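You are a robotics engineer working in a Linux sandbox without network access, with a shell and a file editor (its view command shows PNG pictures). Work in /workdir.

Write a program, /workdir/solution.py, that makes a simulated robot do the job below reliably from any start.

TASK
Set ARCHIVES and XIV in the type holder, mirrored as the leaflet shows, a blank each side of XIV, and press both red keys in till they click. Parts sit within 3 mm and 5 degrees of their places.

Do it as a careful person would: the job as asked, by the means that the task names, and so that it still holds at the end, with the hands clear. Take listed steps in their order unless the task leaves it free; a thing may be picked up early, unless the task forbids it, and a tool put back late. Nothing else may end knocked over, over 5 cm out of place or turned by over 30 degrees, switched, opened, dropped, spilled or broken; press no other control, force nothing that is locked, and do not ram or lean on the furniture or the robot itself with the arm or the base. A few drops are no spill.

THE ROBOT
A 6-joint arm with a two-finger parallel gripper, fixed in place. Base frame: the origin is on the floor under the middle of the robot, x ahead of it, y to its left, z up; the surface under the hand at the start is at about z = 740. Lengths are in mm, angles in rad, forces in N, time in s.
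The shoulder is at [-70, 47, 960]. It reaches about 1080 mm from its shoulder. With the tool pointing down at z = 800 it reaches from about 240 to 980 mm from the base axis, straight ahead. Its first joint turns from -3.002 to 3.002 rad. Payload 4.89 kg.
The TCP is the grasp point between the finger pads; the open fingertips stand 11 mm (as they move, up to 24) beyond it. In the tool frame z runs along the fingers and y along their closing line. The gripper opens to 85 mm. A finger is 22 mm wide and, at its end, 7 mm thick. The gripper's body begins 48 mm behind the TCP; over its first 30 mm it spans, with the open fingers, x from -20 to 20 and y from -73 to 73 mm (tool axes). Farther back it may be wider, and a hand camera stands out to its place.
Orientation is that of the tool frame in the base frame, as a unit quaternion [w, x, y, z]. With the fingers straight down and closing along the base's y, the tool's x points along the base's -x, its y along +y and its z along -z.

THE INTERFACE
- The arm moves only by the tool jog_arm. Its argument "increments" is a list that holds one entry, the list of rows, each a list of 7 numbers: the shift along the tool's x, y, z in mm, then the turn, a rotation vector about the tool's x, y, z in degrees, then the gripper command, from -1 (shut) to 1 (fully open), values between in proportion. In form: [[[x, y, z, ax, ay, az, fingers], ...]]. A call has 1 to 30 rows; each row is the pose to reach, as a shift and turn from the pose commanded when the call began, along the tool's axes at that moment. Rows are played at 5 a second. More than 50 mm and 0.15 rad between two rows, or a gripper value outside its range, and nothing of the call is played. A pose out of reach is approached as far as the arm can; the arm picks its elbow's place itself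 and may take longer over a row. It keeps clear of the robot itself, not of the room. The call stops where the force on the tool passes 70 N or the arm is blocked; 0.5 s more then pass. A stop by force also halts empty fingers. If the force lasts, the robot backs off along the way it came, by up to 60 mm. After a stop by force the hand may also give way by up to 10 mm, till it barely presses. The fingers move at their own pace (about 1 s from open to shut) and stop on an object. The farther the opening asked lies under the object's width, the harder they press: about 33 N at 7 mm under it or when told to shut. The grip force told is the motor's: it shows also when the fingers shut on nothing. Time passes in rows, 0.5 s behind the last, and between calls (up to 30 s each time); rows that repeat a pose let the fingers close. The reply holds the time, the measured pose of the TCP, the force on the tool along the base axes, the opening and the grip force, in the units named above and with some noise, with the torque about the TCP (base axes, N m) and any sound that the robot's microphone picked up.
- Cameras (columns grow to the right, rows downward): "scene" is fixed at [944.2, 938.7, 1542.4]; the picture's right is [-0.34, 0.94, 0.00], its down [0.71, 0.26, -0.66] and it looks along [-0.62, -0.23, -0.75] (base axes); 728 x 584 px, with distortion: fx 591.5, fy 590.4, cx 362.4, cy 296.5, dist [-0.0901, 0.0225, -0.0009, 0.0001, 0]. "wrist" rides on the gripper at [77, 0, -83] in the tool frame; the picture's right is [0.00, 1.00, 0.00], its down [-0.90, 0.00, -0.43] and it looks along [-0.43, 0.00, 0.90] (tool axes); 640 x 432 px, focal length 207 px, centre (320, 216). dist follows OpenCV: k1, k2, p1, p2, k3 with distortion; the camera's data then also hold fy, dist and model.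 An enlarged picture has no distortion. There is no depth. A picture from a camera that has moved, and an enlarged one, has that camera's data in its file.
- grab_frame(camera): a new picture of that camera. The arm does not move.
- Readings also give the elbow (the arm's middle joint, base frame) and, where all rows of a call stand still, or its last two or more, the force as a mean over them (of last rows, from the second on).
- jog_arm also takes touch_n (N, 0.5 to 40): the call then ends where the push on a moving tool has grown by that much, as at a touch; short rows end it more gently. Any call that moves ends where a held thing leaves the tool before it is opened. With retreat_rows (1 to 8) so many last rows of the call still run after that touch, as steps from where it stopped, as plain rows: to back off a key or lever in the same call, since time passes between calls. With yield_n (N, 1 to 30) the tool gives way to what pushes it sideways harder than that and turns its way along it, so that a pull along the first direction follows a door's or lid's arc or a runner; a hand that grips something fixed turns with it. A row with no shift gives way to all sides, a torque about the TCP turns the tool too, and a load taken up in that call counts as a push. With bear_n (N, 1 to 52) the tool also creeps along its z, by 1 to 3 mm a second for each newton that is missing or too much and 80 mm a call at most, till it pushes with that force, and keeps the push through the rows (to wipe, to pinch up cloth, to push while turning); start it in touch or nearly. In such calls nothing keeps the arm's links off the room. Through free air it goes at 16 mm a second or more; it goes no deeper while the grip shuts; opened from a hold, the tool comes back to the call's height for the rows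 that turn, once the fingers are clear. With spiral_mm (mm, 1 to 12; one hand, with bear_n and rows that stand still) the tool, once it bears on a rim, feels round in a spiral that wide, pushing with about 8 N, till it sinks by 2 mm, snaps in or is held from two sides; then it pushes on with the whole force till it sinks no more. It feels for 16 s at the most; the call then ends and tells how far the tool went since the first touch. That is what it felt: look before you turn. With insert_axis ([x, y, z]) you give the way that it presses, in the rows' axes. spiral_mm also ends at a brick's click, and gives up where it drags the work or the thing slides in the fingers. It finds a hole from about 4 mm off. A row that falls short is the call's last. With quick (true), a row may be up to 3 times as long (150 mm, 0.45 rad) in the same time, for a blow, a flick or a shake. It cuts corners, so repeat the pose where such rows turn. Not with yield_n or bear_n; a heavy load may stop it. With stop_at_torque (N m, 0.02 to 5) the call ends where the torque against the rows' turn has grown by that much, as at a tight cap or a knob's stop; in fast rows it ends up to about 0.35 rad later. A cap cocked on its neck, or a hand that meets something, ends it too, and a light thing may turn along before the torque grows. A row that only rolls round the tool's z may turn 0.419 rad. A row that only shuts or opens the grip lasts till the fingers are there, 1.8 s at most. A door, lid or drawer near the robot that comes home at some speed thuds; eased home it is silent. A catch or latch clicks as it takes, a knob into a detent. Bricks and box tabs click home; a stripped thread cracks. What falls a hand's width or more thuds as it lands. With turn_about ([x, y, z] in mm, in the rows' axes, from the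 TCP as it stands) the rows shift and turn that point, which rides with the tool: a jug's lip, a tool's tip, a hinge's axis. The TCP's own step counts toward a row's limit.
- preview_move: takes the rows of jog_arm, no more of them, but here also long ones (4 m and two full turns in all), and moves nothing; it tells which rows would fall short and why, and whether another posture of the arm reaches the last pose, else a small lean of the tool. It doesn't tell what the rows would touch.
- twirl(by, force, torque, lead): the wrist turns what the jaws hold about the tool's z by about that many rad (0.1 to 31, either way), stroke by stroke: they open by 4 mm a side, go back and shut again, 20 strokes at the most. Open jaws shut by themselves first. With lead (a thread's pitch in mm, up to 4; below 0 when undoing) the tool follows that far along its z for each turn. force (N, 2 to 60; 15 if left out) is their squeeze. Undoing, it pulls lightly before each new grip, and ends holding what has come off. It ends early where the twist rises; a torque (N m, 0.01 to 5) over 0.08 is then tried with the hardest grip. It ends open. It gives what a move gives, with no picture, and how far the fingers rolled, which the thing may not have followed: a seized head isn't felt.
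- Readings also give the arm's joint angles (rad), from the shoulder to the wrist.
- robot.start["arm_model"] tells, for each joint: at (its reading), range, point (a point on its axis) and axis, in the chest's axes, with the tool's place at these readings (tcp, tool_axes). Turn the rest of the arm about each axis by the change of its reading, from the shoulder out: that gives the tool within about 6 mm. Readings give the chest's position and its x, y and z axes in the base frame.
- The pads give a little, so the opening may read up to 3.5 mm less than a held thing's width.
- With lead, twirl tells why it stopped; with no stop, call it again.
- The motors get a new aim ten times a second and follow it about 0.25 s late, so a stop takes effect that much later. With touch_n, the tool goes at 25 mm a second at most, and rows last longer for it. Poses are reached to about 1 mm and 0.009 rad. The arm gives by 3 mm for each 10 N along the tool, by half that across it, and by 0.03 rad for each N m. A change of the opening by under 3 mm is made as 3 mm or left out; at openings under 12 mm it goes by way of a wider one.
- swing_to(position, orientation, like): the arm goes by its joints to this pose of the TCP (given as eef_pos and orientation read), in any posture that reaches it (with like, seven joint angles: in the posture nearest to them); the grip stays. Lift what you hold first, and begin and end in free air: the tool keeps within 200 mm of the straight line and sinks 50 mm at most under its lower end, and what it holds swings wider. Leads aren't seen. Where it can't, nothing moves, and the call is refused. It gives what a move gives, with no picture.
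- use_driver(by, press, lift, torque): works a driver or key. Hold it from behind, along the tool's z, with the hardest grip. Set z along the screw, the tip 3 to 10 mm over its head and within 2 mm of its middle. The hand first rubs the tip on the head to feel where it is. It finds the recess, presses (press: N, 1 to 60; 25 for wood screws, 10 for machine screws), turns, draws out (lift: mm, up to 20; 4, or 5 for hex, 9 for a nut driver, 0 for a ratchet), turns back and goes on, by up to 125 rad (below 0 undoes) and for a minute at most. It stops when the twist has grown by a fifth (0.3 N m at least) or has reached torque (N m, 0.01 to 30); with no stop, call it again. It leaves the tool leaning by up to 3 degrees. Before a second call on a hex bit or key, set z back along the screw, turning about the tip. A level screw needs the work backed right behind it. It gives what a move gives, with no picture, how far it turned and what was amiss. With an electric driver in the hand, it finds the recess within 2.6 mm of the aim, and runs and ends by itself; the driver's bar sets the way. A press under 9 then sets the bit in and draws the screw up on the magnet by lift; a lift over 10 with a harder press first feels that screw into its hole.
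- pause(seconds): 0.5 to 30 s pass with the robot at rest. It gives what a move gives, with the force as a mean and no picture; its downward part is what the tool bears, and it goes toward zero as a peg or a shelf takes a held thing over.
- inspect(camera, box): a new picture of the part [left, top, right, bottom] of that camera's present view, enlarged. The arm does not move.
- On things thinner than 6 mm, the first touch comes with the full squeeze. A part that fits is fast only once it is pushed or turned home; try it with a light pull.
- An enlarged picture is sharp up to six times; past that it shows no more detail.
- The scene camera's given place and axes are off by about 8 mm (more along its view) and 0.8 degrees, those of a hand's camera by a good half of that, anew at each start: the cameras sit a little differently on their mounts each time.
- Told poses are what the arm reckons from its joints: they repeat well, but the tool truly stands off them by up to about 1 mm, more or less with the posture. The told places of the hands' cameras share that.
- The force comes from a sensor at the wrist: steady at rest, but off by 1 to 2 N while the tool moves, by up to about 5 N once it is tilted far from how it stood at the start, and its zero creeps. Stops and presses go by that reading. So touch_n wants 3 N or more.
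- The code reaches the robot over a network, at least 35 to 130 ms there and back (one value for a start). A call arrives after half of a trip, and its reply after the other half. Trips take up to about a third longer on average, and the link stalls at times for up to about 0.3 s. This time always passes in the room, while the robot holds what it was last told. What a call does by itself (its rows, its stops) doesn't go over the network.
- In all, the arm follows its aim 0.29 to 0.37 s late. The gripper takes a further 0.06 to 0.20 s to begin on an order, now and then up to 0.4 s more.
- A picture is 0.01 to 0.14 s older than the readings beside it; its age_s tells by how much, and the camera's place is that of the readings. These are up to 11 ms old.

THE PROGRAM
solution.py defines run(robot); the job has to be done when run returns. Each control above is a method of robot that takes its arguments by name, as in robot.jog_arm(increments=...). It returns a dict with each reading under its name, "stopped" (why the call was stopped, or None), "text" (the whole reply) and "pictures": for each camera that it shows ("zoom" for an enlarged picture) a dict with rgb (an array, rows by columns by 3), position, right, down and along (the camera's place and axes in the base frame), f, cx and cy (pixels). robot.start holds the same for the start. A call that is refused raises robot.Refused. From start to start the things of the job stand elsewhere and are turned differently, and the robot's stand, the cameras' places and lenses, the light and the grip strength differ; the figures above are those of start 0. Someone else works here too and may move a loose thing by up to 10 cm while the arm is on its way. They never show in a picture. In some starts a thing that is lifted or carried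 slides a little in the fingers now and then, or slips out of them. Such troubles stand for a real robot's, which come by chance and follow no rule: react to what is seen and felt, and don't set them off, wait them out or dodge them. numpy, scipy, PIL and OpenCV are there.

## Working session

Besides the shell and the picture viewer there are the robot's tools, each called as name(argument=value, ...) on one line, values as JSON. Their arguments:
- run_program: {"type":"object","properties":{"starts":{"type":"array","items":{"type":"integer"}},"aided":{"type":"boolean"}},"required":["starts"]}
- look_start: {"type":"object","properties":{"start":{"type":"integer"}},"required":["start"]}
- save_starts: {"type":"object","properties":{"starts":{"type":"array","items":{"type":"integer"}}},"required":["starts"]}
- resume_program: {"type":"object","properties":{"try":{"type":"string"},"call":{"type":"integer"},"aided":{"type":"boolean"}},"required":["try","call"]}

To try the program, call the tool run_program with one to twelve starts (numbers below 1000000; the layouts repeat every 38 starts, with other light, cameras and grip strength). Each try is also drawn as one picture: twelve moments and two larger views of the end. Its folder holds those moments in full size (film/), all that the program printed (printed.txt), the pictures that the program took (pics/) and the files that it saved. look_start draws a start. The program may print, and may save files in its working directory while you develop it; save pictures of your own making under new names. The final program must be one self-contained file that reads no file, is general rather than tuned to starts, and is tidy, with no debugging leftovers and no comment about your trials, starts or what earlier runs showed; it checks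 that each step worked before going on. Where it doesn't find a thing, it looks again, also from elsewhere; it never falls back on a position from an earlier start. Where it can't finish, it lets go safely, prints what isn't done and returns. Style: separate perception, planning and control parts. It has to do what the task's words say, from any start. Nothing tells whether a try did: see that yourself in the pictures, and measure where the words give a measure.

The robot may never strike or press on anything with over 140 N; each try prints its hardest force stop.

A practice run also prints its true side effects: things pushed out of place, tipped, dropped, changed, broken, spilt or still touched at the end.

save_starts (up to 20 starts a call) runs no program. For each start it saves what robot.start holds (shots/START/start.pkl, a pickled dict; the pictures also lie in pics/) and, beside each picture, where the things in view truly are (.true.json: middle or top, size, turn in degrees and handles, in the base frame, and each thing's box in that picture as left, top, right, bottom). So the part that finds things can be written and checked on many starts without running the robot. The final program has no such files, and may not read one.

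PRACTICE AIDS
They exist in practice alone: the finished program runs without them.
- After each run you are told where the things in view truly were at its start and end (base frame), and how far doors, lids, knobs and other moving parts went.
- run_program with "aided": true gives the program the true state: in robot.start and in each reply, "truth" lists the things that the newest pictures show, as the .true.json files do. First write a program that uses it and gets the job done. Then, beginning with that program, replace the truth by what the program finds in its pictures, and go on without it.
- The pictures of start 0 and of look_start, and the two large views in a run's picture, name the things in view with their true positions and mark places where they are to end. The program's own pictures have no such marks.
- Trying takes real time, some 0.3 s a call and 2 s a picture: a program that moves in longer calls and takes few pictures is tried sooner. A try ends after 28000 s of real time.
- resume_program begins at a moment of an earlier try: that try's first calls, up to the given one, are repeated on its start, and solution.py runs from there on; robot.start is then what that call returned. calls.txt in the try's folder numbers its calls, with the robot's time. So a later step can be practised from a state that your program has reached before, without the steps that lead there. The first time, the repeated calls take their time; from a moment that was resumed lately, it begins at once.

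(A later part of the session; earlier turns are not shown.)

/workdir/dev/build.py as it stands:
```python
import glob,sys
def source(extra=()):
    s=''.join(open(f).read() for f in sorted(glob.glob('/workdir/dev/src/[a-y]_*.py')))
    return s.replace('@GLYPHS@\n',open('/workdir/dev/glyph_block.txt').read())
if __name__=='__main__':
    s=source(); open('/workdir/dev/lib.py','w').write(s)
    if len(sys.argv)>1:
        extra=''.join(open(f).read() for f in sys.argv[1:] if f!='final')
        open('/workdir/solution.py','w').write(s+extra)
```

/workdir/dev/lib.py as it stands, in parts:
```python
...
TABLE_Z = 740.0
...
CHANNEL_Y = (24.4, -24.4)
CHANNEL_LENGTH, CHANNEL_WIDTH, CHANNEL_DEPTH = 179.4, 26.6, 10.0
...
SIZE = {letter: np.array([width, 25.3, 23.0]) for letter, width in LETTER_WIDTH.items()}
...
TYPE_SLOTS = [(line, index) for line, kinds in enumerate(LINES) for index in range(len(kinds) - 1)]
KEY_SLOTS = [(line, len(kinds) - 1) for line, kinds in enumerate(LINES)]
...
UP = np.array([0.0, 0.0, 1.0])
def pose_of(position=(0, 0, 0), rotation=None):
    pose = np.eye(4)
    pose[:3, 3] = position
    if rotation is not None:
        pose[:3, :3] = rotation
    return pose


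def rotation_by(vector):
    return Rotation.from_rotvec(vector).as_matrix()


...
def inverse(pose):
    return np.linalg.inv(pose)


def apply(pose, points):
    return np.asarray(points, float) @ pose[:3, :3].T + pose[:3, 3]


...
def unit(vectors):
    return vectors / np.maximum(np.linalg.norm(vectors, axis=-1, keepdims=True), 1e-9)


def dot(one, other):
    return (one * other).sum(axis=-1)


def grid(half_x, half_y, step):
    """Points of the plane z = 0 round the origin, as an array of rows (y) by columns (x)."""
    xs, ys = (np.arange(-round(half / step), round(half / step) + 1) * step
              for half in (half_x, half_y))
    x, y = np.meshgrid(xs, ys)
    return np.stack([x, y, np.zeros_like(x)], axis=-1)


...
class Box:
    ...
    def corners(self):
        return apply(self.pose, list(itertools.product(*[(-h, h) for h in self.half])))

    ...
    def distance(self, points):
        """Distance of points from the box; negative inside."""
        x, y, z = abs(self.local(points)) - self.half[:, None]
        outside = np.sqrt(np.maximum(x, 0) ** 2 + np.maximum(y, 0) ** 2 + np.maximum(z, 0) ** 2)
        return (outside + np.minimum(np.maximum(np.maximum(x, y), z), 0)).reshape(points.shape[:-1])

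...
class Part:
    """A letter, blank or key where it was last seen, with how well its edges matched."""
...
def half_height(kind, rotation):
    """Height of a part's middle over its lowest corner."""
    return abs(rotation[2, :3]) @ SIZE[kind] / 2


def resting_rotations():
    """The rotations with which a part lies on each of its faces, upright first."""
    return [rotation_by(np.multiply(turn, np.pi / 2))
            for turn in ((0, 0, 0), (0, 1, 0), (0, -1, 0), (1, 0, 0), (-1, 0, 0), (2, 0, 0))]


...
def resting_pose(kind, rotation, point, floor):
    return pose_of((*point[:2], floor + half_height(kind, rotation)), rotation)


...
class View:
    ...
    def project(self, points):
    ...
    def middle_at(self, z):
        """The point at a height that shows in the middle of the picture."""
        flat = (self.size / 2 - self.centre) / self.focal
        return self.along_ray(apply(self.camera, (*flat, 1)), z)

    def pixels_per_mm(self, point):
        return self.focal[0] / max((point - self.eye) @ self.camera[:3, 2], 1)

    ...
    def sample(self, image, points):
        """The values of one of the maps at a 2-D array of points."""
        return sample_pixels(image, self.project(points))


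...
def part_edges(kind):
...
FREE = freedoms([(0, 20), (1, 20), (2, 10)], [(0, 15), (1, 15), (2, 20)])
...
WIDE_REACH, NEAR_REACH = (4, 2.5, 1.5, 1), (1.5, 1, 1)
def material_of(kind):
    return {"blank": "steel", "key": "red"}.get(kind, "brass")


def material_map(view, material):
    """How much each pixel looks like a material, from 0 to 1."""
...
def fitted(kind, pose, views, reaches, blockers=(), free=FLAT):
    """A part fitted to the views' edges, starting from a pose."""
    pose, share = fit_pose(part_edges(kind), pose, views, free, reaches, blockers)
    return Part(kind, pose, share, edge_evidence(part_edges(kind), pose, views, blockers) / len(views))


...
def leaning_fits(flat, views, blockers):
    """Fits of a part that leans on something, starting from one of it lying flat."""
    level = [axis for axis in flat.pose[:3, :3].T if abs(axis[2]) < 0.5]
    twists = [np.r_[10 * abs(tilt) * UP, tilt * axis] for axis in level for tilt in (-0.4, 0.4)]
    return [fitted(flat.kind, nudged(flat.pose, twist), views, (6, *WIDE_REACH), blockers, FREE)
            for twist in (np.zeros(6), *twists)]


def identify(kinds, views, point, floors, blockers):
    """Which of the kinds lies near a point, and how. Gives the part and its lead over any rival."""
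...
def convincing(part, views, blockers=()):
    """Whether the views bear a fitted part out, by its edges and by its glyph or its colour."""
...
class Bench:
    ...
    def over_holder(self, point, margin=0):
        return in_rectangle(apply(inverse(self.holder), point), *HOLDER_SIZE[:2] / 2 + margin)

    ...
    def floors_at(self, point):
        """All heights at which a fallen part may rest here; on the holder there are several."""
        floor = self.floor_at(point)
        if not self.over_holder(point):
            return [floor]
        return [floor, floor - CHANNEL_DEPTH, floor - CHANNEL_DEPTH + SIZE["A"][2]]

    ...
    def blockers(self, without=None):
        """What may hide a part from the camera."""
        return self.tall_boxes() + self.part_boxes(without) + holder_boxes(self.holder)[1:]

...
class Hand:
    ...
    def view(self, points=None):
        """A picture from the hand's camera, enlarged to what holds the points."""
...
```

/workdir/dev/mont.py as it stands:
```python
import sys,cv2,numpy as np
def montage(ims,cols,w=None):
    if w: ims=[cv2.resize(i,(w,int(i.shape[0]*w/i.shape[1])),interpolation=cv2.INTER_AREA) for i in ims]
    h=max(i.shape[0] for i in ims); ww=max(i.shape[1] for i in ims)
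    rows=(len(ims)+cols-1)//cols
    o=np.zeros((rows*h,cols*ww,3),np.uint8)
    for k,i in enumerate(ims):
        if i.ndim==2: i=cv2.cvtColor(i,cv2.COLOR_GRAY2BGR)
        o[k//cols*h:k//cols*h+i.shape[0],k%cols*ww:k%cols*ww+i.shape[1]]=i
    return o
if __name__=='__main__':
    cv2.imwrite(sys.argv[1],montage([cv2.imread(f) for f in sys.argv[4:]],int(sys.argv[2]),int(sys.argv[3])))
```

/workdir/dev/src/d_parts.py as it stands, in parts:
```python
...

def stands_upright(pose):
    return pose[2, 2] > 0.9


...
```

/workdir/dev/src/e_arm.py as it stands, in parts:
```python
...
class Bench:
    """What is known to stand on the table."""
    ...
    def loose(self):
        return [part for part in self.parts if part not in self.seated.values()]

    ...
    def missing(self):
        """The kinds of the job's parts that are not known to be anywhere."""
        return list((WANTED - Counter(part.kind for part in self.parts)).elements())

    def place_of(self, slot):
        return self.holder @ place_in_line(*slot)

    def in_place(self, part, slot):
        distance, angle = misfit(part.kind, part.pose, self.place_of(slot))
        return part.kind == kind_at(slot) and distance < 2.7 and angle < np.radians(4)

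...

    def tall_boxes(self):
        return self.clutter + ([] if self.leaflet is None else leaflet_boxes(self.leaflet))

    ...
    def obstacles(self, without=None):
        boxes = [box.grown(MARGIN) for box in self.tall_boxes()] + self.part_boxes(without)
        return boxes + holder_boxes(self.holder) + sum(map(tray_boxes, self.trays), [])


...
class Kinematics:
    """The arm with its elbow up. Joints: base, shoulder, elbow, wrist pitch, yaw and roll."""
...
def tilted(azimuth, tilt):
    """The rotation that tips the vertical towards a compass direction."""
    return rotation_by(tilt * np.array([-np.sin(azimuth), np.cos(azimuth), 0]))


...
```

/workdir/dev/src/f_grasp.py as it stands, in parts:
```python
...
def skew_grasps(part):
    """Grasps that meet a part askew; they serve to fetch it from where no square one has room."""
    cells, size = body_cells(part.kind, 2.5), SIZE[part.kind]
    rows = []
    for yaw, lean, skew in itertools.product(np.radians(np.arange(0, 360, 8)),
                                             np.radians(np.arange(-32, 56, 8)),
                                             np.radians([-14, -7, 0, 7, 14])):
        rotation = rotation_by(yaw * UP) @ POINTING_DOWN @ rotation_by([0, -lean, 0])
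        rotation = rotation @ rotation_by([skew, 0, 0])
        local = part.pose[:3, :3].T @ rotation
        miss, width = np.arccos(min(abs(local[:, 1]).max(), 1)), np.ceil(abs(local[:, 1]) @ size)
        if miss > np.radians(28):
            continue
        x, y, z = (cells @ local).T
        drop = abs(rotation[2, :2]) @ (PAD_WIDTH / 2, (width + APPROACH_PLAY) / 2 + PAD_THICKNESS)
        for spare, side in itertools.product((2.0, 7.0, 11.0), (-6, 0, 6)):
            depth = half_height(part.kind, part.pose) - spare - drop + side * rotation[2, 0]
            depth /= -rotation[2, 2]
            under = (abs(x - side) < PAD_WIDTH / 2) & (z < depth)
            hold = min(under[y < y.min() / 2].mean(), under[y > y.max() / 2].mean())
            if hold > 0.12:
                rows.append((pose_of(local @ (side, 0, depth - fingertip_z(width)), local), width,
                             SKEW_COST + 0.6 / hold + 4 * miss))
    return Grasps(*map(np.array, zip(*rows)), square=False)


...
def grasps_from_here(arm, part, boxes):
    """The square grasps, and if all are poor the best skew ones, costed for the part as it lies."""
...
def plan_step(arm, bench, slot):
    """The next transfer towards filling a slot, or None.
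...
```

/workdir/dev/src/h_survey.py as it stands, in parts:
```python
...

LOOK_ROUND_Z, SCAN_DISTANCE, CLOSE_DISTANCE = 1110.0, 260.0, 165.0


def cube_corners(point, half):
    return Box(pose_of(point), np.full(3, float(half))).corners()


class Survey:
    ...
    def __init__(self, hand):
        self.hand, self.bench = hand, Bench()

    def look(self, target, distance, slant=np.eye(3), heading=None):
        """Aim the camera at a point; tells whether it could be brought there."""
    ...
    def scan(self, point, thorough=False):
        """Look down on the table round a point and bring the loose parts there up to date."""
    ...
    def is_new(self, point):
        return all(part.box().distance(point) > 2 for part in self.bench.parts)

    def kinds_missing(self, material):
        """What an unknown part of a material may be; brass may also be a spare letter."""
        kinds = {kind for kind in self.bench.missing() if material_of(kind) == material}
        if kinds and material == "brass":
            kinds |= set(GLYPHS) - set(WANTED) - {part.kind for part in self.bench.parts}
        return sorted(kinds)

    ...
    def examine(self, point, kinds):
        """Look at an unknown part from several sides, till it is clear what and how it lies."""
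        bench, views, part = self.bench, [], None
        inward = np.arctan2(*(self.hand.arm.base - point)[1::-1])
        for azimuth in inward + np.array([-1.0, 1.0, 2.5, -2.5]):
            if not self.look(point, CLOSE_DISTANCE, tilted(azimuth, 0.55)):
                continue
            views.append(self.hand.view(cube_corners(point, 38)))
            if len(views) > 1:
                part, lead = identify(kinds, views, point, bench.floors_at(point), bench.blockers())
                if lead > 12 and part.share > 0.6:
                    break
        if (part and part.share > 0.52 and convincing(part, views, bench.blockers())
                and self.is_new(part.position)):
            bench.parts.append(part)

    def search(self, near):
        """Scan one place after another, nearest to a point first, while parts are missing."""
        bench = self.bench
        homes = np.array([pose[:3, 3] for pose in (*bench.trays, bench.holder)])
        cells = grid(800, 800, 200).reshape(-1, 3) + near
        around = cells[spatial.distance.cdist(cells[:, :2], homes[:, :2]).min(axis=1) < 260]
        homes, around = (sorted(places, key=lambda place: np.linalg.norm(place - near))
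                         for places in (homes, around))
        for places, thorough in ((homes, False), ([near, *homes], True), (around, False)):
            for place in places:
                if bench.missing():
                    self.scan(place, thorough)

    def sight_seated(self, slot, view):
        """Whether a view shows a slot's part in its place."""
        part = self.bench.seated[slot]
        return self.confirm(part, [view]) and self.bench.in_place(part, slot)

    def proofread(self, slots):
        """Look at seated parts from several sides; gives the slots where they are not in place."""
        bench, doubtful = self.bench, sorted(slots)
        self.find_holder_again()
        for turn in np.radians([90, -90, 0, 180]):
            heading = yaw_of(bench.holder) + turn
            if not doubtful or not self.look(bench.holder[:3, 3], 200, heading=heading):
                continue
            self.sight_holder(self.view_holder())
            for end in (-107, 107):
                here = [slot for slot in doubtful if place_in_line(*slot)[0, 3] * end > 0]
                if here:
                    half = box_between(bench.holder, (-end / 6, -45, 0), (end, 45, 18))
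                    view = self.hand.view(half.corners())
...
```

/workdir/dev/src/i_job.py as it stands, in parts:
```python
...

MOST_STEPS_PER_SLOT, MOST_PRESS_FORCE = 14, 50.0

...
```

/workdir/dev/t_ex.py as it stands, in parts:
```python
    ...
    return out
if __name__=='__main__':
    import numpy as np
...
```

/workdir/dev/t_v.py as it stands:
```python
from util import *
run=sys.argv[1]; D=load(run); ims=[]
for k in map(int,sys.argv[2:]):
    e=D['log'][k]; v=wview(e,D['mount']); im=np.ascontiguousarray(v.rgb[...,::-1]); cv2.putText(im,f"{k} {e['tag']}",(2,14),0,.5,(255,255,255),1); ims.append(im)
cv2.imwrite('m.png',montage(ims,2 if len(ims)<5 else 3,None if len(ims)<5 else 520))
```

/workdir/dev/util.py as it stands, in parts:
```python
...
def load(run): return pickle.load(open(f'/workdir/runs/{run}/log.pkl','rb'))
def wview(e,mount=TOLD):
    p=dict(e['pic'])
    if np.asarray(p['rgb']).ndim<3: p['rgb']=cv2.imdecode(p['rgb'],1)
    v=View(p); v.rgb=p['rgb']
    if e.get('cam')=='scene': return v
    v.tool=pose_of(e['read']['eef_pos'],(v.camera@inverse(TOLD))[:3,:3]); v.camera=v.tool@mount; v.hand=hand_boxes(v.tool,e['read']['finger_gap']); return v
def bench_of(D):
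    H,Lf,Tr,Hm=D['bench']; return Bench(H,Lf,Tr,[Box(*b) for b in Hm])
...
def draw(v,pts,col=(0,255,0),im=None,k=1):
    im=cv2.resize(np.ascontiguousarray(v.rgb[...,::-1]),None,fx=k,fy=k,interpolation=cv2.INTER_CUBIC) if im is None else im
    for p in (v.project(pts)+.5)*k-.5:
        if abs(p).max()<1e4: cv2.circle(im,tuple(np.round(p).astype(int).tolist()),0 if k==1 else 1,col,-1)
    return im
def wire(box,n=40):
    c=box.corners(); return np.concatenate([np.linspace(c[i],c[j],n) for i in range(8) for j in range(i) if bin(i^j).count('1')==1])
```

```bash
cd /workdir/dev; cat > n_e2.py <<'E'
from util import *
run='019_start10'; D=load(run); ks=[1662,1664]; views=[wview(D['log'][k],D['mount']) for k in ks]; e=D['log'][ks[0]]
b=bench_of(D); b.holder=e['holder']; b.parts=[Part(*p) for p in e['parts']][:]
b.parts=[p for p in b.parts if not (p.kind=='blank' and b.over_holder(p.position))]
for x in (-30,-15,0,15,30,45,60):
    p=apply(b.holder,(x,-24.4,5)); t=time.time()
    f,lead=identify(['blank'],views,p,b.floors_at(p),b.blockers()); print(p,f.position,f.pose[2,:3],'%.2f %.0f %.0f'%(f.share,f.evidence,lead),'%.1f'%(time.time()-t))
    fits=[]
    for face in resting_rotations()[:1]+resting_rotations()[3:4]:
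        flat=Part('blank',resting_pose('blank',b.holder[:3,:3]@face,p,748))
        fits+=leaning_fits(flat,views,b.blockers())
    f=max(fits,key=lambda f:f.evidence); print('      aligned',f.position,f.pose[2,:3],'%.2f %.0f'%(f.share,f.evidence),'%.1f'%(time.time()-t))
E
python3 n_e2.py
```

```text
[376.88 742.31 763.  ] [364.24 733.79 768.17] [ 0.1 -0.7  0.7] 0.57 30 21 2.1
      aligned [370.12 746.57 776.46] [-0.09  0.99 -0.11] 0.74 24 2.4
[391.45 738.74 763.  ] [381.32 745.82 780.75] [0. 0. 1.] 0.56 10 10 1.9
      aligned [398.56 737.57 776.54] [ 0.58 -0.13  0.8 ] 0.46 4 2.2
[406.02 735.17 763.  ] [391.11 728.88 776.32] [-0.19 -0.7   0.69] 0.40 6 11 1.8
      aligned [417.15 731.48 766.58] [-0.27  0.14  0.95] 0.60 13 2.1
[420.59 731.61 763.  ] [422.2  733.62 794.28] [-0.26  0.04  0.96] 0.67 23 25 1.9
      aligned [417.93 730.79 761.18] [-0.01  0.36  0.93] 0.90 44 2.1
[435.16 728.04 763.  ] [419.68 732.22 785.51] [ 0.04  0.88 -0.47] 0.63 32 35 1.9
      aligned [419.55 729.6  770.79] [ 0.33 -0.12  0.94] 0.58 16 2.2
[449.73 724.47 763.  ] [466.47 712.9  784.63] [-0.21  0.81  0.55] 0.56 16 10 1.9
      aligned [451.53 725.18 769.3 ] [-0.03  0.94  0.33] 0.48 11 2.2
[464.3 720.9 763. ] [468.11 703.14 769.79] [-0.12  0.98  0.19] 0.61 20 14 1.7
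      aligned [460.32 724.41 773.2 ] [ 0.1   0.99 -0.13] 0.64 18 2.0
```

```bash
cd /workdir/dev; cat > n_edge.py <<'E'
from util import *

def edge_field(view):
    """The direction of the edge at each pixel, as cosine and sine of twice its angle."""
    dx, dy = (cv2.Sobel(view.lab, -1, *order) / 8 for order in ((1, 0), (0, 1)))
    field = np.dstack([dot(dy, dy) - dot(dx, dx), -2 * dot(dx, dy)])
    field /= np.linalg.norm(field, axis=-1, keepdims=True) + 1
    return cv2.GaussianBlur(field, (0, 0), 1.3 * view.pixels_per_mm(view.middle_at(TABLE_Z)))

def edge_response(kind, rotation, places, view, field):
    """How well a part's edges run along those of a view, for each of some places of its middle."""
    edges, middle = part_edges(kind), places.mean(axis=0)
    facing = edges.faces @ rotation.T @ unit(view.eye - middle)
    index = np.flatnonzero((facing.max(axis=1) > 0.05) & ~edges.glyph)[::3]
    points, along = edges.points[index] @ rotation.T, edges.along[index] @ rotation.T
    x, y = unit(view.project(middle + points + along) - view.project(middle + points)).T
    seen = view.sample(field, places[:, None] + points)
    return np.einsum("pnk,kn->p", seen, np.array([x * x - y * y, 2 * x * y])) / len(index)

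def find_by_edges(kind, views, supports, blockers):
    fields, faces, starts = [edge_field(view) for view in views], resting_rotations(), []
    tilts = np.array([(0, 0, 0), (1, 0, 0), (-1, 0, 0), (0, 1, 0), (0, -1, 0)]) * 0.4
    for face, tilt, yaw in itertools.product(faces[:1] + faces[1:5:2], tilts, np.radians(np.arange(0, 180, 10))):
        rotation = rotation_by(yaw * UP) @ rotation_by(tilt) @ face
        places = supports + half_height(kind, rotation) * UP
        response = sum(edge_response(kind, rotation, places, *pair) for pair in zip(views, fields))
        starts.append((response.max(), pose_of(places[response.argmax()], rotation)))
    starts = sorted(starts, key=lambda start: -start[0])[:16]
    best = max((fitted(kind, pose, views, WIDE_REACH, blockers, FREE) for _, pose in starts), key=lambda fit: fit.evidence)
    turns = [turn for turn in Rotation.create_group("O").as_matrix() if abs(abs(turn) @ SIZE[kind] - SIZE[kind]).max() < 6]
    return max((fitted(kind, best.pose @ pose_of(rotation=turn), views, WIDE_REACH, blockers, FREE) for turn in turns), key=lambda fit: fit.evidence)

def supports(b, x):
    cells=apply(b.holder,(grid(39,54,3)+(x,0,0)).reshape(-1,3)); tops=cells.copy()
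    for p in b.parts:
        box=p.box(); over=box.distance(cells*(1,1,0)+p.position*UP)<4
        tops[over,2]=np.maximum(tops[over,2],box.corners()[:,2].max())
    loc=apply(inverse(b.holder),tops)
    inch=(abs(abs(loc[:,1])-CHANNEL_Y[0])<7)&(abs(loc[:,0])<CHANNEL_LENGTH/2)&(loc[:,2]<1)
    return np.concatenate([tops,tops[inch]-CHANNEL_DEPTH*UP])

if __name__=='__main__':
    run=sys.argv[1]; D=load(run); ks=list(map(int,sys.argv[3:])); views=[wview(D['log'][k],D['mount']) for k in ks]; e=D['log'][ks[0]]
    b=bench_of(D); b.holder=e['holder']; b.parts=[Part(*p) for p in e['parts']]; ims=[None]*len(views)
    b.parts=[p for p in b.parts if not (p.kind=='blank' and b.over_holder(p.position))]
    for kind in sys.argv[2].split(','):
      for x in (-72,0,72):
        t=time.time(); S=supports(b,x)
        if kind!='blank':
            S=S[np.min([v.sample(cv2.blur(material_map(v,material_of(kind)),(9,9)),(S+8*UP)[None])[0] for v in views],axis=0)>.5]
        if not len(S): continue
        f=find_by_edges(kind,views,S,b.blockers())
        print(kind,x,len(S),f.position,f.pose[2,:3],'%.2f %.0f'%(f.share,f.evidence),convincing(f,views,b.blockers()),'%.1fs'%(time.time()-t))
        ims=[draw(v,wire(f.box()),(0,255,0) if f.evidence>30 else (0,0,255),im) for v,im in zip(views,ims)]
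    cv2.imwrite('m.png',montage(ims,2))
E
python3 n_edge.py 019_start10 E,blank,I,key 1662 1664
```

```text
E -72 5 [389.74 784.94 782.23] [-0.26 -0.03  0.97] 0.68 26 True 1.1s
E 0 91 [438.28 776.02 784.53] [ 0.96 -0.29 -0.01] 0.60 11 True 1.2s
E 72 46 [447.24 772.13 783.29] [ 0.01 -0.99 -0.11] 0.45 8 False 1.1s
blank -72 1174 [365.81 746.01 762.38] [-0.12  0.04  0.99] 0.77 34 True 3.3s
blank 0 1134 [417.93 730.79 761.18] [ 0.01  0.36 -0.93] 0.90 44 True 2.7s
blank 72 1094 [460.57 748.07 778.55] [0.11 0.99 0.07] 0.53 13 True 3.0s
I -72 5 [384.51 789.11 770.66] [-0.92  0.39 -0.03] 0.59 14 False 0.7s
I 0 91 [446.76 776.72 764.34] [-0.96 -0.23 -0.18] 0.85 7 True 0.7s
I 72 46 [449.58 774.48 775.98] [-0.96  0.21 -0.2 ] 0.54 7 True 0.6s
key -72 125 [327.29 754.87 756.6 ] [ 0.19 -0.05 -0.98] 0.70 26 True 0.7s
```

```bash
cd /workdir/dev; sed -i 's/S=S\[np.min(\[\(.*\)\],axis=0)>.5\]/S=S[np.mean([\1],axis=0)>.25]/' n_edge.py; python3 n_edge.py 019_start10 E,I 1662 1664; grep -n "pic 16[5-8]" ../runs/019_start10/trace.txt | wc -l; python3 t_v.py 019_start10 1665 1668 1671 1674 1680 1681
```

```text
E -72 16 [379.41 788.9  779.7 ] [-0.32  0.95  0.01] 0.37 2 False 1.1s
E 0 178 [454.12 772.34 788.07] [ 0.47  0.88 -0.01] 0.64 14 True 1.2s
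E 72 241 [454.21 772.38 787.58] [ 0.47  0.88 -0.01] 0.63 14 True 1.3s
I -72 16 [388.36 790.02 778.18] [-0.67  0.01 -0.74] 0.46 4 False 0.6s
I 0 178 [389.52 786.31 774.78] [ 0.97 -0.17  0.19] 0.69 15 True 0.8s
I 72 241 [471.44 767.56 796.45] [-0.28 -0.96  0.06] 0.71 10 True 0.8s
36
```

View /workdir/dev/m.png

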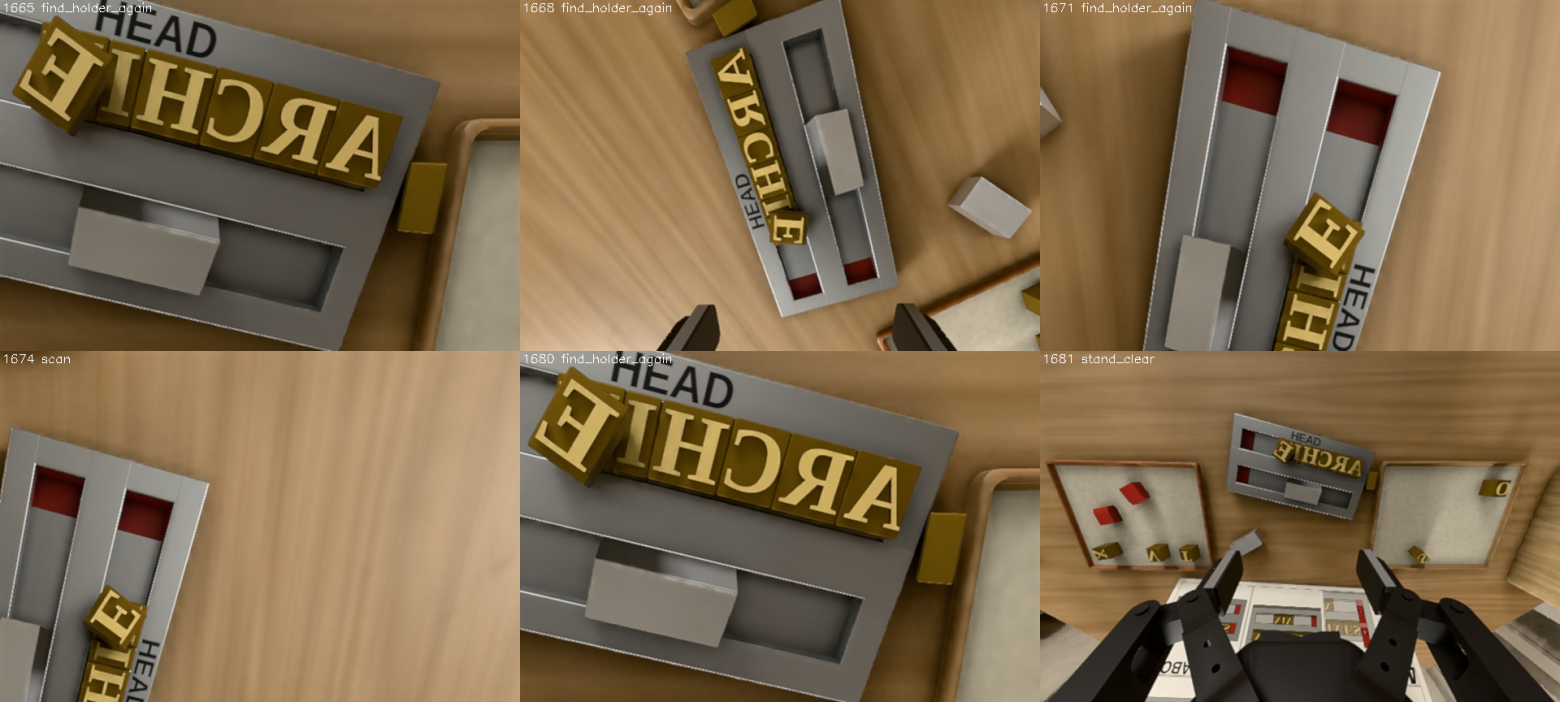

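```bash
cd /workdir/dev; python3 - <<'E'
import re
def sub(f,a,b):
    s=open(f).read(); assert s.count(a)==1,(f,a,s.count(a)); open(f,'w').write(s.replace(a,b))
sub('src/d_parts.py','''def stands_upright(pose):''','''def edge_field(view):
    """The direction of the edge at each pixel, as cosine and sine of twice its angle."""
    dx, dy = (cv2.Sobel(view.lab, -1, *order) / 8 for order in ((1, 0), (0, 1)))
    doubled = np.dstack([dot(dy, dy) - dot(dx, dx), -2 * dot(dx, dy)])
    doubled /= np.linalg.norm(doubled, axis=-1, keepdims=True) + 1
    return cv2.GaussianBlur(doubled, (0, 0), 1.3 * view.pixels_per_mm(view.middle_at(TABLE_Z)))


def edge_response(edges, rotation, places, view, directions):
    """How well a model's edges run along those of a view, for each of some nearby places."""
    middle = places.mean(axis=0)
    facing = edges.faces @ rotation.T @ unit(view.eye - middle)
    index = np.flatnonzero(facing.max(axis=1) > 0.05)[::3]
    points, along = edges.points[index] @ rotation.T, edges.along[index] @ rotation.T
    x, y = unit(view.project(middle + points + along) - view.project(middle + points)).T
    seen = view.sample(directions, places[:, None] + points)
    return np.einsum("pnk,kn->p", seen, np.array([x * x - y * y, 2 * x * y])) / len(index)


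def find_blank_by_edges(views, supports, blockers):
    """The best fit of a blank that lies or leans with its lowest corner at some support's height."""
    fields, starts = [edge_field(view) for view in views], []
    for roll, pitch, yaw in itertools.product(np.radians(np.arange(0, 180, 22.5)), (0, -0.35, 0.35),
                                              np.radians(np.arange(0, 180, 10))):
        rotation = Rotation.from_euler("xyz", (roll, pitch, yaw)).as_matrix()
        places = supports + half_height("blank", rotation) * UP
        response = sum(edge_response(part_edges("blank"), rotation, places, *pair)
                       for pair in zip(views, fields))
        starts.append((response.max(), pose_of(places[response.argmax()], rotation)))
    return max((fitted("blank", pose, views, WIDE_REACH, blockers, FREE)
                for _, pose in sorted(starts, key=lambda start: -start[0])[:20]),
               key=lambda fit: fit.evidence)


def stands_upright(pose):''')
sub('src/e_arm.py','''    def tall_boxes(self):''','''    def supports_on_holder(self, x):
        """Points on which a fallen part may rest, on the third of the holder round x."""
        cells = (grid(39, 54, 3) + (x, 0, 0)).reshape(-1, 3)
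        in_channel = abs(abs(cells[:, 1]) - CHANNEL_Y[0]) < CHANNEL_WIDTH / 4
        return apply(self.holder, np.vstack([cells, cells[in_channel] - CHANNEL_DEPTH * UP]))

    def tall_boxes(self):''')
sub('src/h_survey.py','''LOOK_ROUND_Z, SCAN_DISTANCE, CLOSE_DISTANCE = 1110.0, 260.0, 165.0
''','''LOOK_ROUND_Z, SCAN_DISTANCE, CLOSE_DISTANCE = 1110.0, 260.0, 165.0
MOST_VAIN_SEARCHES = 2
''')
sub('src/h_survey.py','''        self.hand, self.bench = hand, Bench()
''','''        self.hand, self.bench = hand, Bench()
        self.vain_searches = Counter()
''')
sub('src/h_survey.py','''    def kinds_missing(self, material):
        """What an unknown part of a material may be; brass may also be a spare letter."""
        kinds = {kind for kind in self.bench.missing() if material_of(kind) == material}
''','''    def sought(self):
        """The kinds of the missing parts that are not yet given up."""
        return sorted({kind for kind in self.bench.missing()
                       if self.vain_searches[kind] < MOST_VAIN_SEARCHES})

    def kinds_missing(self, material):
        """What an unknown part of a material may be; brass may also be a spare letter."""
        kinds = {kind for kind in self.sought() if material_of(kind) == material}
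''')
sub('src/h_survey.py','''        bench, views, part = self.bench, [], None
        inward = np.arctan2(*(self.hand.arm.base - point)[1::-1])
        for azimuth in inward + np.array([-1.0, 1.0, 2.5, -2.5]):
            if not self.look(point, CLOSE_DISTANCE, tilted(azimuth, 0.55)):
                continue
            views.append(self.hand.view(cube_corners(point, 38)))
            if len(views) > 1:
                part, lead = identify(kinds, views, point, bench.floors_at(point), bench.blockers())
                if lead > 12 and part.share > 0.6:
                    break
        if (part and part.share > 0.52 and convincing(part, views, bench.blockers())
                and self.is_new(part.position)):
            bench.parts.append(part)
''','''        bench, views, part = self.bench, [], None
        for view in self.views_round(point, 38):
            views.append(view)
            if len(views) > 1:
                part, lead = identify(kinds, views, point, bench.floors_at(point), bench.blockers())
                if lead > 12 and part.share > 0.6:
                    break
        if part:
            self.accept(part, views)

    def views_round(self, point, half):
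        """Yields slanting views of the cube round a point, from up to four sides."""
        inward = np.arctan2(*(self.hand.arm.base - point)[1::-1])
        for azimuth in inward + np.array([-1.0, 1.0, 2.5, -2.5]):
            if self.look(point, CLOSE_DISTANCE, tilted(azimuth, 0.55)):
                yield self.hand.view(cube_corners(point, half))

    def accept(self, part, views):
        """Put a fitted part on the bench if it is credible; the holder's own lines can mimic one."""
        bench = self.bench
        plain = part.evidence > 28 or not bench.over_holder(part.position)
        if (plain and part.share > 0.52 and convincing(part, views, bench.blockers())
                and self.is_new(part.position)):
            bench.parts.append(part)
''')
sub('src/h_survey.py','''        for places, thorough in ((homes, False), ([near, *homes], True), (around, False)):
            for place in places:
                if bench.missing():
                    self.scan(place, thorough)
''','''        for places, thorough in ((homes, False), ([near, *homes], True), (around, False)):
            for place in places:
                if self.sought():
                    self.scan(place, thorough)
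        if self.sought():
            self.search_holder()
        self.vain_searches.update(self.sought())

    def search_holder(self):
        """Look for fallen parts that have the colour of what they lie on: type, or the holder."""
        bench = self.bench
        for slot in self.proofread(bench.seated):
            if self.sought():
                self.examine(bench.place_of(slot)[:3, 3] + SIZE["A"][2] * UP, self.sought())
        fits = []
        for x in (-72, 0, 72) if "blank" in self.sought() else ():
            views = list(self.views_round(apply(bench.holder, (x, 0, 0)), 60))
            if len(views) > 1:
                blank = find_blank_by_edges(views, bench.supports_on_holder(x), bench.blockers())
                fits.append((blank, views))
        if fits:
            self.accept(*max(fits, key=lambda fit: fit[0].evidence))
''')
sub('src/f_grasp.py','''itertools.product((2.0, 7.0, 11.0), (-6, 0, 6))''','''itertools.product((2, 7, 12, 16), (-11, -6, 0, 6, 11))''')
sub('src/i_job.py','MOST_STEPS_PER_SLOT, MOST_PRESS_FORCE = 14, 50.0','MOST_STEPS_PER_SLOT, MOST_PRESS_FORCE = 20, 50.0')
E
python3 build.py; cat > n_p.py <<'E'
from util import *
D=load('019_start12'); e=D['log'][-3]; b=bench_of(D); b.holder=e['holder']; b.parts=[Part(*p) for p in e['parts']]
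arm=Kinematics(D['base'])
for slot in TYPE_SLOTS+KEY_SLOTS:
    for p in b.parts:
        if b.in_place(p,slot): b.seated[slot]=p
for p in b.loose():
    if b.over_holder(p.position):
        print(p.kind,inverse(b.holder)@p.pose); t=time.time()
        for g in grasps_from_here(arm,p,b.obstacles(p)): print(g.square,np.sort(g.costs)[:5])
        T=plan_step(arm,b,(0,4)); print(time.time()-t, T and (T.cost,T.square,T.width, inverse(b.holder)@p.pose@T.grasp))
E
python3 n_p.py
```

```text
I [[ -1.    -0.03   0.01 -14.19]
 [ -0.03   0.91  -0.42  26.24]
 [  0.01  -0.42  -0.91   4.18]
 [  0.     0.     0.     1.  ]]
True [inf inf inf inf inf]
False [5.81 5.88 5.89 5.89 5.9 ]
21.852859258651733 (np.float64(30.437932647195826), False, np.float64(33.0), array([[  0.99,  -0.16,  -0.02, -13.67],
       [ -0.16,  -0.98,  -0.12,  29.5 ],
       [ -0.  ,   0.12,  -0.99,  31.06],
       [  0.  ,   0.  ,   0.  ,   1.  ]]))
```

```bash
cd /workdir/dev; python3 build.py x_trace.py
```

```text
(no output)
```

run_program(starts=[14,15,16,17,18,0], aided=true)

```text
start 14: the program ran to its end; ended at 700 s after 415 calls; force stops 0; side effects: none; picture: runs/020_start14/film.png
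truly, at the start (base frame, mm): type holder middle [326.0, 773.0, 749.0], turned 128.0 degrees; letter a type middle [668.0, 570.0, 757.0], turned 178.0 degrees; letter r type middle [606.0, 682.0, 757.0], turned 178.0 degrees; letter c type middle [603.0, 572.0, 757.0], turned 178.0 degrees; letter h type middle [669.0, 625.0, 757.0], turned 178.0 degrees; letter i type middle [598.0, 639.0, 757.0], turned 89.0 degrees; letter v type middle [102.0, 577.0, 757.0], turned 107.0 degrees; letter e type middle [538.0, 574.0, 757.0], turned 178.0 degrees; letter s type middle [561.0, 673.0, 757.0], turned 71.0 degrees; blank spacer middle [162.0, 656.0, 755.0], turned -93.0 degrees; letter x type middle [4.0, 575.0, 757.0], turned 180.0 degrees; letter i type middle [523.0, 616.0, 757.0], turned -149.0 degrees; letter v type middle [0.0, 628.0, 757.0], turned -112.0 degrees; blank spacer middle [35.0, 685.0, 755.0], turned 180.0 degrees; red locking key middle [88.0, 648.0, 753.0], turned -150.0 degrees; red locking key middle [50.0, 630.0, 759.0], turned 180.0 degrees
truly, at the end (base frame, mm): type holder middle [326.0, 773.0, 749.0], turned 128.0 degrees; letter a type middle [259.0, 820.0, 760.0], turned 128.0 degrees; letter r type middle [273.0, 801.0, 760.0], turned 128.0 degrees; letter c type middle [286.0, 784.0, 760.0], turned 128.0 degrees; letter h type middle [300.0, 766.0, 760.0], turned 128.0 degrees; letter i type middle [312.0, 752.0, 760.0], turned -52.0 degrees; letter v type middle [351.0, 780.0, 760.0], turned 128.0 degrees; letter e type middle [336.0, 721.0, 760.0], turned 128.0 degrees; letter s type middle [346.0, 706.0, 760.0], turned 128.0 degrees; blank spacer middle [374.0, 750.0, 758.0], turned -52.0 degrees; letter x type middle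 [329.0, 808.0, 760.0], turned 128.0 degrees; letter i type middle [340.0, 794.0, 760.0], turned -52.0 degrees; letter v type middle [322.0, 737.0, 760.0], turned 128.0 degrees; blank spacer middle [306.0, 838.0, 758.0], turned -52.0 degrees; red locking key middle [396.0, 723.0, 762.0], turned 128.0 degrees; red locking key middle [357.0, 693.0, 762.0], turned 129.0 degrees
Setting the V: the arm was stopped on its way.
Both lines are set and locked.
JUDGE A:0.4 R:0.5 C:1.1 H:0.7 I:0.9 V:0.5 E:0.9 S:1.2 blank:0.3 X:0.4 I:0.4 V:0.3 blank:0.2 key:-0.2 key:-0.6
END CPU 89 calls 415 pics 119 t 700.1 leant []

start 15: the program ran to its end; ended at 1382 s after 911 calls; force stops 0; side effects: none; picture: runs/020_start15/film.png
truly, at the start (base frame, mm): type holder middle [335.0, 723.0, 749.0], turned 107.0 degrees; letter a type middle [670.0, 625.0, 757.0], turned -180.0 degrees; letter r type middle [576.0, 716.0, 757.0], turned 14.0 degrees; letter c type middle [506.0, 688.0, 757.0], turned 175.0 degrees; letter h type middle [670.0, 680.0, 757.0], turned -180.0 degrees; letter i type middle [708.0, 621.0, 757.0], turned 176.0 degrees; letter v type middle [112.0, 625.0, 757.0], turned -180.0 degrees; letter e type middle [567.0, 621.0, 757.0], turned 126.0 degrees; letter s type middle [633.0, 693.0, 757.0], turned -6.0 degrees; blank spacer middle [135.0, 735.0, 755.0], turned -180.0 degrees; letter x type middle [4.0, 625.0, 757.0], turned -180.0 degrees; letter i type middle [481.0, 617.0, 752.0], turned 170.0 degrees; letter v type middle [134.0, 671.0, 757.0], turned 129.0 degrees; blank spacer middle [64.0, 738.0, 755.0], turned 174.0 degrees; red locking key middle [84.0, 692.0, 753.0], turned -119.0 degrees; red locking key middle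 [13.0, 688.0, 753.0], turned 139.0 degrees
truly, at the end (base frame, mm): type holder middle [335.0, 723.0, 749.0], turned 107.0 degrees; letter a type middle [289.0, 791.0, 760.0], turned 107.0 degrees; letter r type middle [296.0, 769.0, 760.0], turned 107.0 degrees; letter c type middle [303.0, 748.0, 760.0], turned 107.0 degrees; letter h type middle [309.0, 726.0, 760.0], turned 107.0 degrees; letter i type middle [314.0, 709.0, 760.0], turned -73.0 degrees; letter v type middle [361.0, 721.0, 760.0], turned 107.0 degrees; letter e type middle [325.0, 671.0, 760.0], turned 106.0 degrees; letter s type middle [331.0, 653.0, 760.0], turned 107.0 degrees; blank spacer middle [372.0, 684.0, 758.0], turned -73.0 degrees; letter x type middle [351.0, 755.0, 760.0], turned 107.0 degrees; letter i type middle [356.0, 738.0, 760.0], turned 107.0 degrees; letter v type middle [320.0, 691.0, 760.0], turned 107.0 degrees; blank spacer middle [340.0, 791.0, 758.0], turned 107.0 degrees; red locking key middle [382.0, 652.0, 762.0], turned 107.0 degrees; red locking key middle [13.0, 688.0, 753.0], turned 135.0 degrees
Setting the C: the part is not where it was.
19x Setting the key: the part has slid too far in the fingers.
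Not done: key in line 1, click of key 1.
JUDGE A:0.6 R:1.2 C:1.1 H:0.7 I:1.6 V:0.2 E:1.2 S:0.5 blank:0.3 X:0.6 I:0.7 V:0.7 blank:-0.2 key:BAD[  0.3 -48.6   0. ],0,0 key:0.2
END CPU 280 calls 911 pics 337 t 1381.6 leant []

start 16: the program ran to its end; ended at 657 s after 383 calls; force stops 0; side effects: none; picture: runs/020_start16/film.png
truly, at the start (base frame, mm): type holder middle [741.0, 314.0, 749.0], turned -21.0 degrees; letter a type middle [861.0, 18.0, 757.0], turned -49.0 degrees; letter r type middle [890.0, 129.0, 757.0], turned 121.0 degrees; letter c type middle [966.0, 40.0, 757.0], turned 135.0 degrees; letter h type middle [899.0, 42.0, 757.0], turned -137.0 degrees; letter i type middle [903.0, -11.0, 757.0], turned -32.0 degrees; letter v type middle [464.0, 427.0, 757.0], turned 145.0 degrees; letter e type middle [878.0, 85.0, 757.0], turned -127.0 degrees; letter s type middle [866.0, 173.0, 757.0], turned 135.0 degrees; blank spacer middle [580.0, 460.0, 755.0], turned 135.0 degrees; letter x type middle [409.0, 474.0, 757.0], turned 135.0 degrees; letter i type middle [824.0, 118.0, 757.0], turned 108.0 degrees; letter v type middle [503.0, 448.0, 757.0], turned 33.0 degrees; blank spacer middle [509.0, 530.0, 755.0], turned 135.0 degrees; red locking key middle [561.0, 421.0, 753.0], turned 71.0 degrees; red locking key middle [459.0, 511.0, 753.0], turned 138.0 degrees
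truly, at the end (base frame, mm): type holder middle [741.0, 314.0, 749.0], turned -21.0 degrees; letter a type middle [823.0, 308.0, 760.0], turned -21.0 degrees; letter r type middle [801.0, 317.0, 760.0], turned -21.0 degrees; letter c type middle [781.0, 325.0, 760.0], turned -21.0 degrees; letter h type middle [760.0, 333.0, 760.0], turned -21.0 degrees; letter i type middle [743.0, 340.0, 760.0], turned -21.0 degrees; letter v type middle [723.0, 295.0, 760.0], turned -21.0 degrees; letter e type middle [706.0, 354.0, 760.0], turned -21.0 degrees; letter s type middle [689.0, 361.0, 760.0], turned -22.0 degrees; blank spacer middle [688.0, 308.0, 758.0], turned -21.0 degrees; letter x type middle [756.0, 282.0, 760.0], turned -21.0 degrees; letter i type middle [740.0, 289.0, 760.0], turned 159.0 degrees; letter v type middle [726.0, 346.0, 760.0], turned -21.0 degrees; blank spacer middle [792.0, 269.0, 758.0], turned -21.0 degrees; red locking key middle [656.0, 321.0, 762.0], turned -20.0 degrees; red locking key middle [674.0, 367.0, 762.0], turned -21.0 degrees
Setting the A: the arm was stopped on its way.
Both lines are set and locked.
JUDGE A:0.9 R:0.8 C:1.2 H:1.1 I:1.3 V:0.9 E:1.0 S:0.9 blank:0.5 X:0.1 I:0.5 V:0.2 blank:0.6 key:0.4 key:-0.0
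END CPU 100 calls 383 pics 111 t 657.1 leant []

start 17: the program ran to its end; ended at 677 s after 401 calls; force stops 0; side effects: none; picture: runs/020_start17/film.png
truly, at the start (base frame, mm): type holder middle [346.0, 809.0, 749.0], turned -50.0 degrees; letter a type middle [670.0, 625.0, 757.0], turned 180.0 degrees; letter r type middle [605.0, 735.0, 757.0], turned 180.0 degrees; letter c type middle [605.0, 625.0, 757.0], turned 180.0 degrees; letter h type middle [641.0, 675.0, 757.0], turned -160.0 degrees; letter i type middle [582.0, 666.0, 757.0], turned -93.0 degrees; letter v type middle [112.0, 625.0, 757.0], turned 180.0 degrees; letter e type middle [540.0, 625.0, 757.0], turned 180.0 degrees; letter s type middle [702.0, 667.0, 757.0], turned -90.0 degrees; blank spacer middle [135.0, 735.0, 755.0], turned 180.0 degrees; letter x type middle [4.0, 625.0, 757.0], turned 180.0 degrees; letter i type middle [524.0, 724.0, 757.0], turned 163.0 degrees; letter v type middle [58.0, 625.0, 757.0], turned 180.0 degrees; blank spacer middle [67.0, 737.0, 755.0], turned 2.0 degrees; red locking key middle [133.0, 679.0, 753.0], turned 4.0 degrees; red locking key middle [32.0, 689.0, 753.0], turned -53.0 degrees
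truly, at the end (base frame, mm): type holder middle [346.0, 809.0, 749.0], turned -50.0 degrees; letter a type middle [415.0, 765.0, 760.0], turned -50.0 degrees; letter r type middle [400.0, 783.0, 760.0], turned -50.0 degrees; letter c type middle [385.0, 800.0, 760.0], turned -50.0 degrees; letter h type middle [372.0, 817.0, 760.0], turned -50.0 degrees; letter i type middle [332.0, 787.0, 760.0], turned -50.0 degrees; letter v type middle [321.0, 800.0, 760.0], turned -50.0 degrees; letter e type middle [334.0, 861.0, 760.0], turned -50.0 degrees; letter s type middle [322.0, 875.0, 760.0], turned -50.0 degrees; blank spacer middle [297.0, 829.0, 758.0], turned 130.0 degrees; letter x type middle [344.0, 773.0, 760.0], turned -50.0 degrees; letter i type middle [359.0, 831.0, 760.0], turned 130.0 degrees; letter v type middle [348.0, 845.0, 760.0], turned -50.0 degrees; blank spacer middle [368.0, 745.0, 758.0], turned -50.0 degrees; red locking key middle [274.0, 856.0, 762.0], turned -49.0 degrees; red locking key middle [311.0, 887.0, 762.0], turned -50.0 degrees
Setting the I: the part is not where it was.
Both lines are set and locked.
JUDGE A:0.2 R:0.5 C:-0.2 H:0.8 I:0.3 V:0.1 E:0.5 S:0.3 blank:-0.1 X:0.9 I:0.3 V:1.0 blank:1.1 key:-0.3 key:-0.4
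END CPU 82 calls 401 pics 115 t 677.2 leant []

start 18: the program ran to its end; ended at 680 s after 399 calls; force stops 0; side effects: none; picture: runs/020_start18/film.png
truly, at the start (base frame, mm): type holder middle [297.0, 774.0, 749.0], turned -106.0 degrees; letter a type middle [646.0, 578.0, 757.0], turned -110.0 degrees; letter r type middle [539.0, 676.0, 757.0], turned 49.0 degrees; letter c type middle [555.0, 575.0, 757.0], turned 180.0 degrees; letter h type middle [620.0, 630.0, 757.0], turned 180.0 degrees; letter i type middle [414.0, 659.0, 746.0], turned -7.0 degrees; letter v type middle [34.0, 562.0, 757.0], turned 137.0 degrees; letter e type middle [601.0, 588.0, 757.0], turned 0.0 degrees; letter s type middle [490.0, 685.0, 757.0], turned 180.0 degrees; blank spacer middle [97.0, 695.0, 755.0], turned -148.0 degrees; letter x type middle [-43.0, 645.0, 757.0], turned -18.0 degrees; letter i type middle [479.0, 590.0, 757.0], turned -22.0 degrees; letter v type middle [7.0, 610.0, 757.0], turned -141.0 degrees; blank spacer middle [22.0, 692.0, 755.0], turned 132.0 degrees; red locking key middle [70.0, 630.0, 759.0], turned 180.0 degrees; red locking key middle [119.0, 614.0, 753.0], turned -79.0 degrees
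truly, at the end (base frame, mm): type holder middle [297.0, 774.0, 749.0], turned -106.0 degrees; letter a type middle [298.0, 692.0, 760.0], turned -106.0 degrees; letter r type middle [305.0, 715.0, 760.0], turned -106.0 degrees; letter c type middle [312.0, 736.0, 760.0], turned -106.0 degrees; letter h type middle [317.0, 757.0, 760.0], turned -106.0 degrees; letter i type middle [271.0, 773.0, 760.0], turned -106.0 degrees; letter v type middle [327.0, 792.0, 760.0], turned -106.0 degrees; letter e type middle [333.0, 813.0, 760.0], turned -106.0 degrees; letter s type middle [339.0, 830.0, 760.0], turned -106.0 degrees; blank spacer middle [256.0, 720.0, 758.0], turned 74.0 degrees; letter x type middle [266.0, 756.0, 760.0], turned -106.0 degrees; letter i type middle [323.0, 775.0, 760.0], turned -106.0 degrees; letter v type middle [276.0, 790.0, 760.0], turned -106.0 degrees; blank spacer middle [287.0, 826.0, 758.0], turned -106.0 degrees; red locking key middle [344.0, 846.0, 762.0], turned 74.0 degrees; red locking key middle [297.0, 860.0, 762.0], turned -106.0 degrees
Both lines are set and locked.
JUDGE A:0.7 R:0.4 C:0.2 H:1.0 I:0.7 V:0.8 E:0.6 S:0.9 blank:-0.0 X:0.5 I:0.6 V:0.6 blank:0.7 key:-0.2 key:-0.8
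END CPU 101 calls 399 pics 130 t 680.4 leant []

start 0: the program ran to its end; ended at 725 s after 406 calls; force stops 0; side effects: none; picture: runs/020_start0/film.png
truly, at the start (base frame, mm): type holder middle [392.0, 766.0, 749.0], turned 103.0 degrees; letter a type middle [720.0, 575.0, 757.0], turned 180.0 degrees; letter r type middle [672.0, 688.0, 757.0], turned -104.0 degrees; letter c type middle [655.0, 575.0, 757.0], turned 180.0 degrees; letter h type middle [720.0, 630.0, 757.0], turned 180.0 degrees; letter i type middle [623.0, 675.0, 757.0], turned 16.0 degrees; letter v type middle [162.0, 575.0, 757.0], turned 180.0 degrees; letter e type middle [571.0, 570.0, 757.0], turned -2.0 degrees; letter s type middle [679.0, 641.0, 757.0], turned -62.0 degrees; blank spacer middle [185.0, 685.0, 755.0], turned 180.0 degrees; letter x type middle [54.0, 575.0, 757.0], turned 180.0 degrees; letter i type middle [590.0, 630.0, 757.0], turned 180.0 degrees; letter v type middle [108.0, 575.0, 757.0], turned 180.0 degrees; blank spacer middle [57.0, 689.0, 755.0], turned -26.0 degrees; red locking key middle [195.0, 638.0, 753.0], turned 60.0 degrees; red locking key middle [67.0, 637.0, 753.0], turned -57.0 degrees
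truly, at the end (base frame, mm): type holder middle [392.0, 766.0, 749.0], turned 103.0 degrees; letter a type middle [350.0, 837.0, 760.0], turned 103.0 degrees; letter r type middle [356.0, 814.0, 760.0], turned 103.0 degrees; letter c type middle [361.0, 793.0, 760.0], turned 103.0 degrees; letter h type middle [366.0, 771.0, 760.0], turned 103.0 degrees; letter i type middle [414.0, 779.0, 760.0], turned -77.0 degrees; letter v type middle [373.0, 736.0, 760.0], turned 103.0 degrees; letter e type middle [378.0, 715.0, 760.0], turned 103.0 degrees; letter s type middle [382.0, 697.0, 760.0], turned 103.0 degrees; blank spacer middle [426.0, 725.0, 758.0], turned -77.0 degrees; letter x type middle [410.0, 797.0, 760.0], turned 103.0 degrees; letter i type middle [370.0, 753.0, 760.0], turned 103.0 degrees; letter v type middle [418.0, 762.0, 760.0], turned 103.0 degrees; blank spacer middle [402.0, 833.0, 758.0], turned -77.0 degrees; red locking key middle [434.0, 691.0, 762.0], turned 103.0 degrees; red locking key middle [386.0, 680.0, 762.0], turned 103.0 degrees
Both lines are set and locked.
JUDGE A:0.8 R:0.7 C:1.1 H:0.9 I:1.1 V:1.4 E:1.5 S:1.3 blank:-0.2 X:0.8 I:0.2 V:0.4 blank:0.3 key:-0.5 key:-0.7
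END CPU 88 calls 406 pics 121 t 724.4 leant []
```

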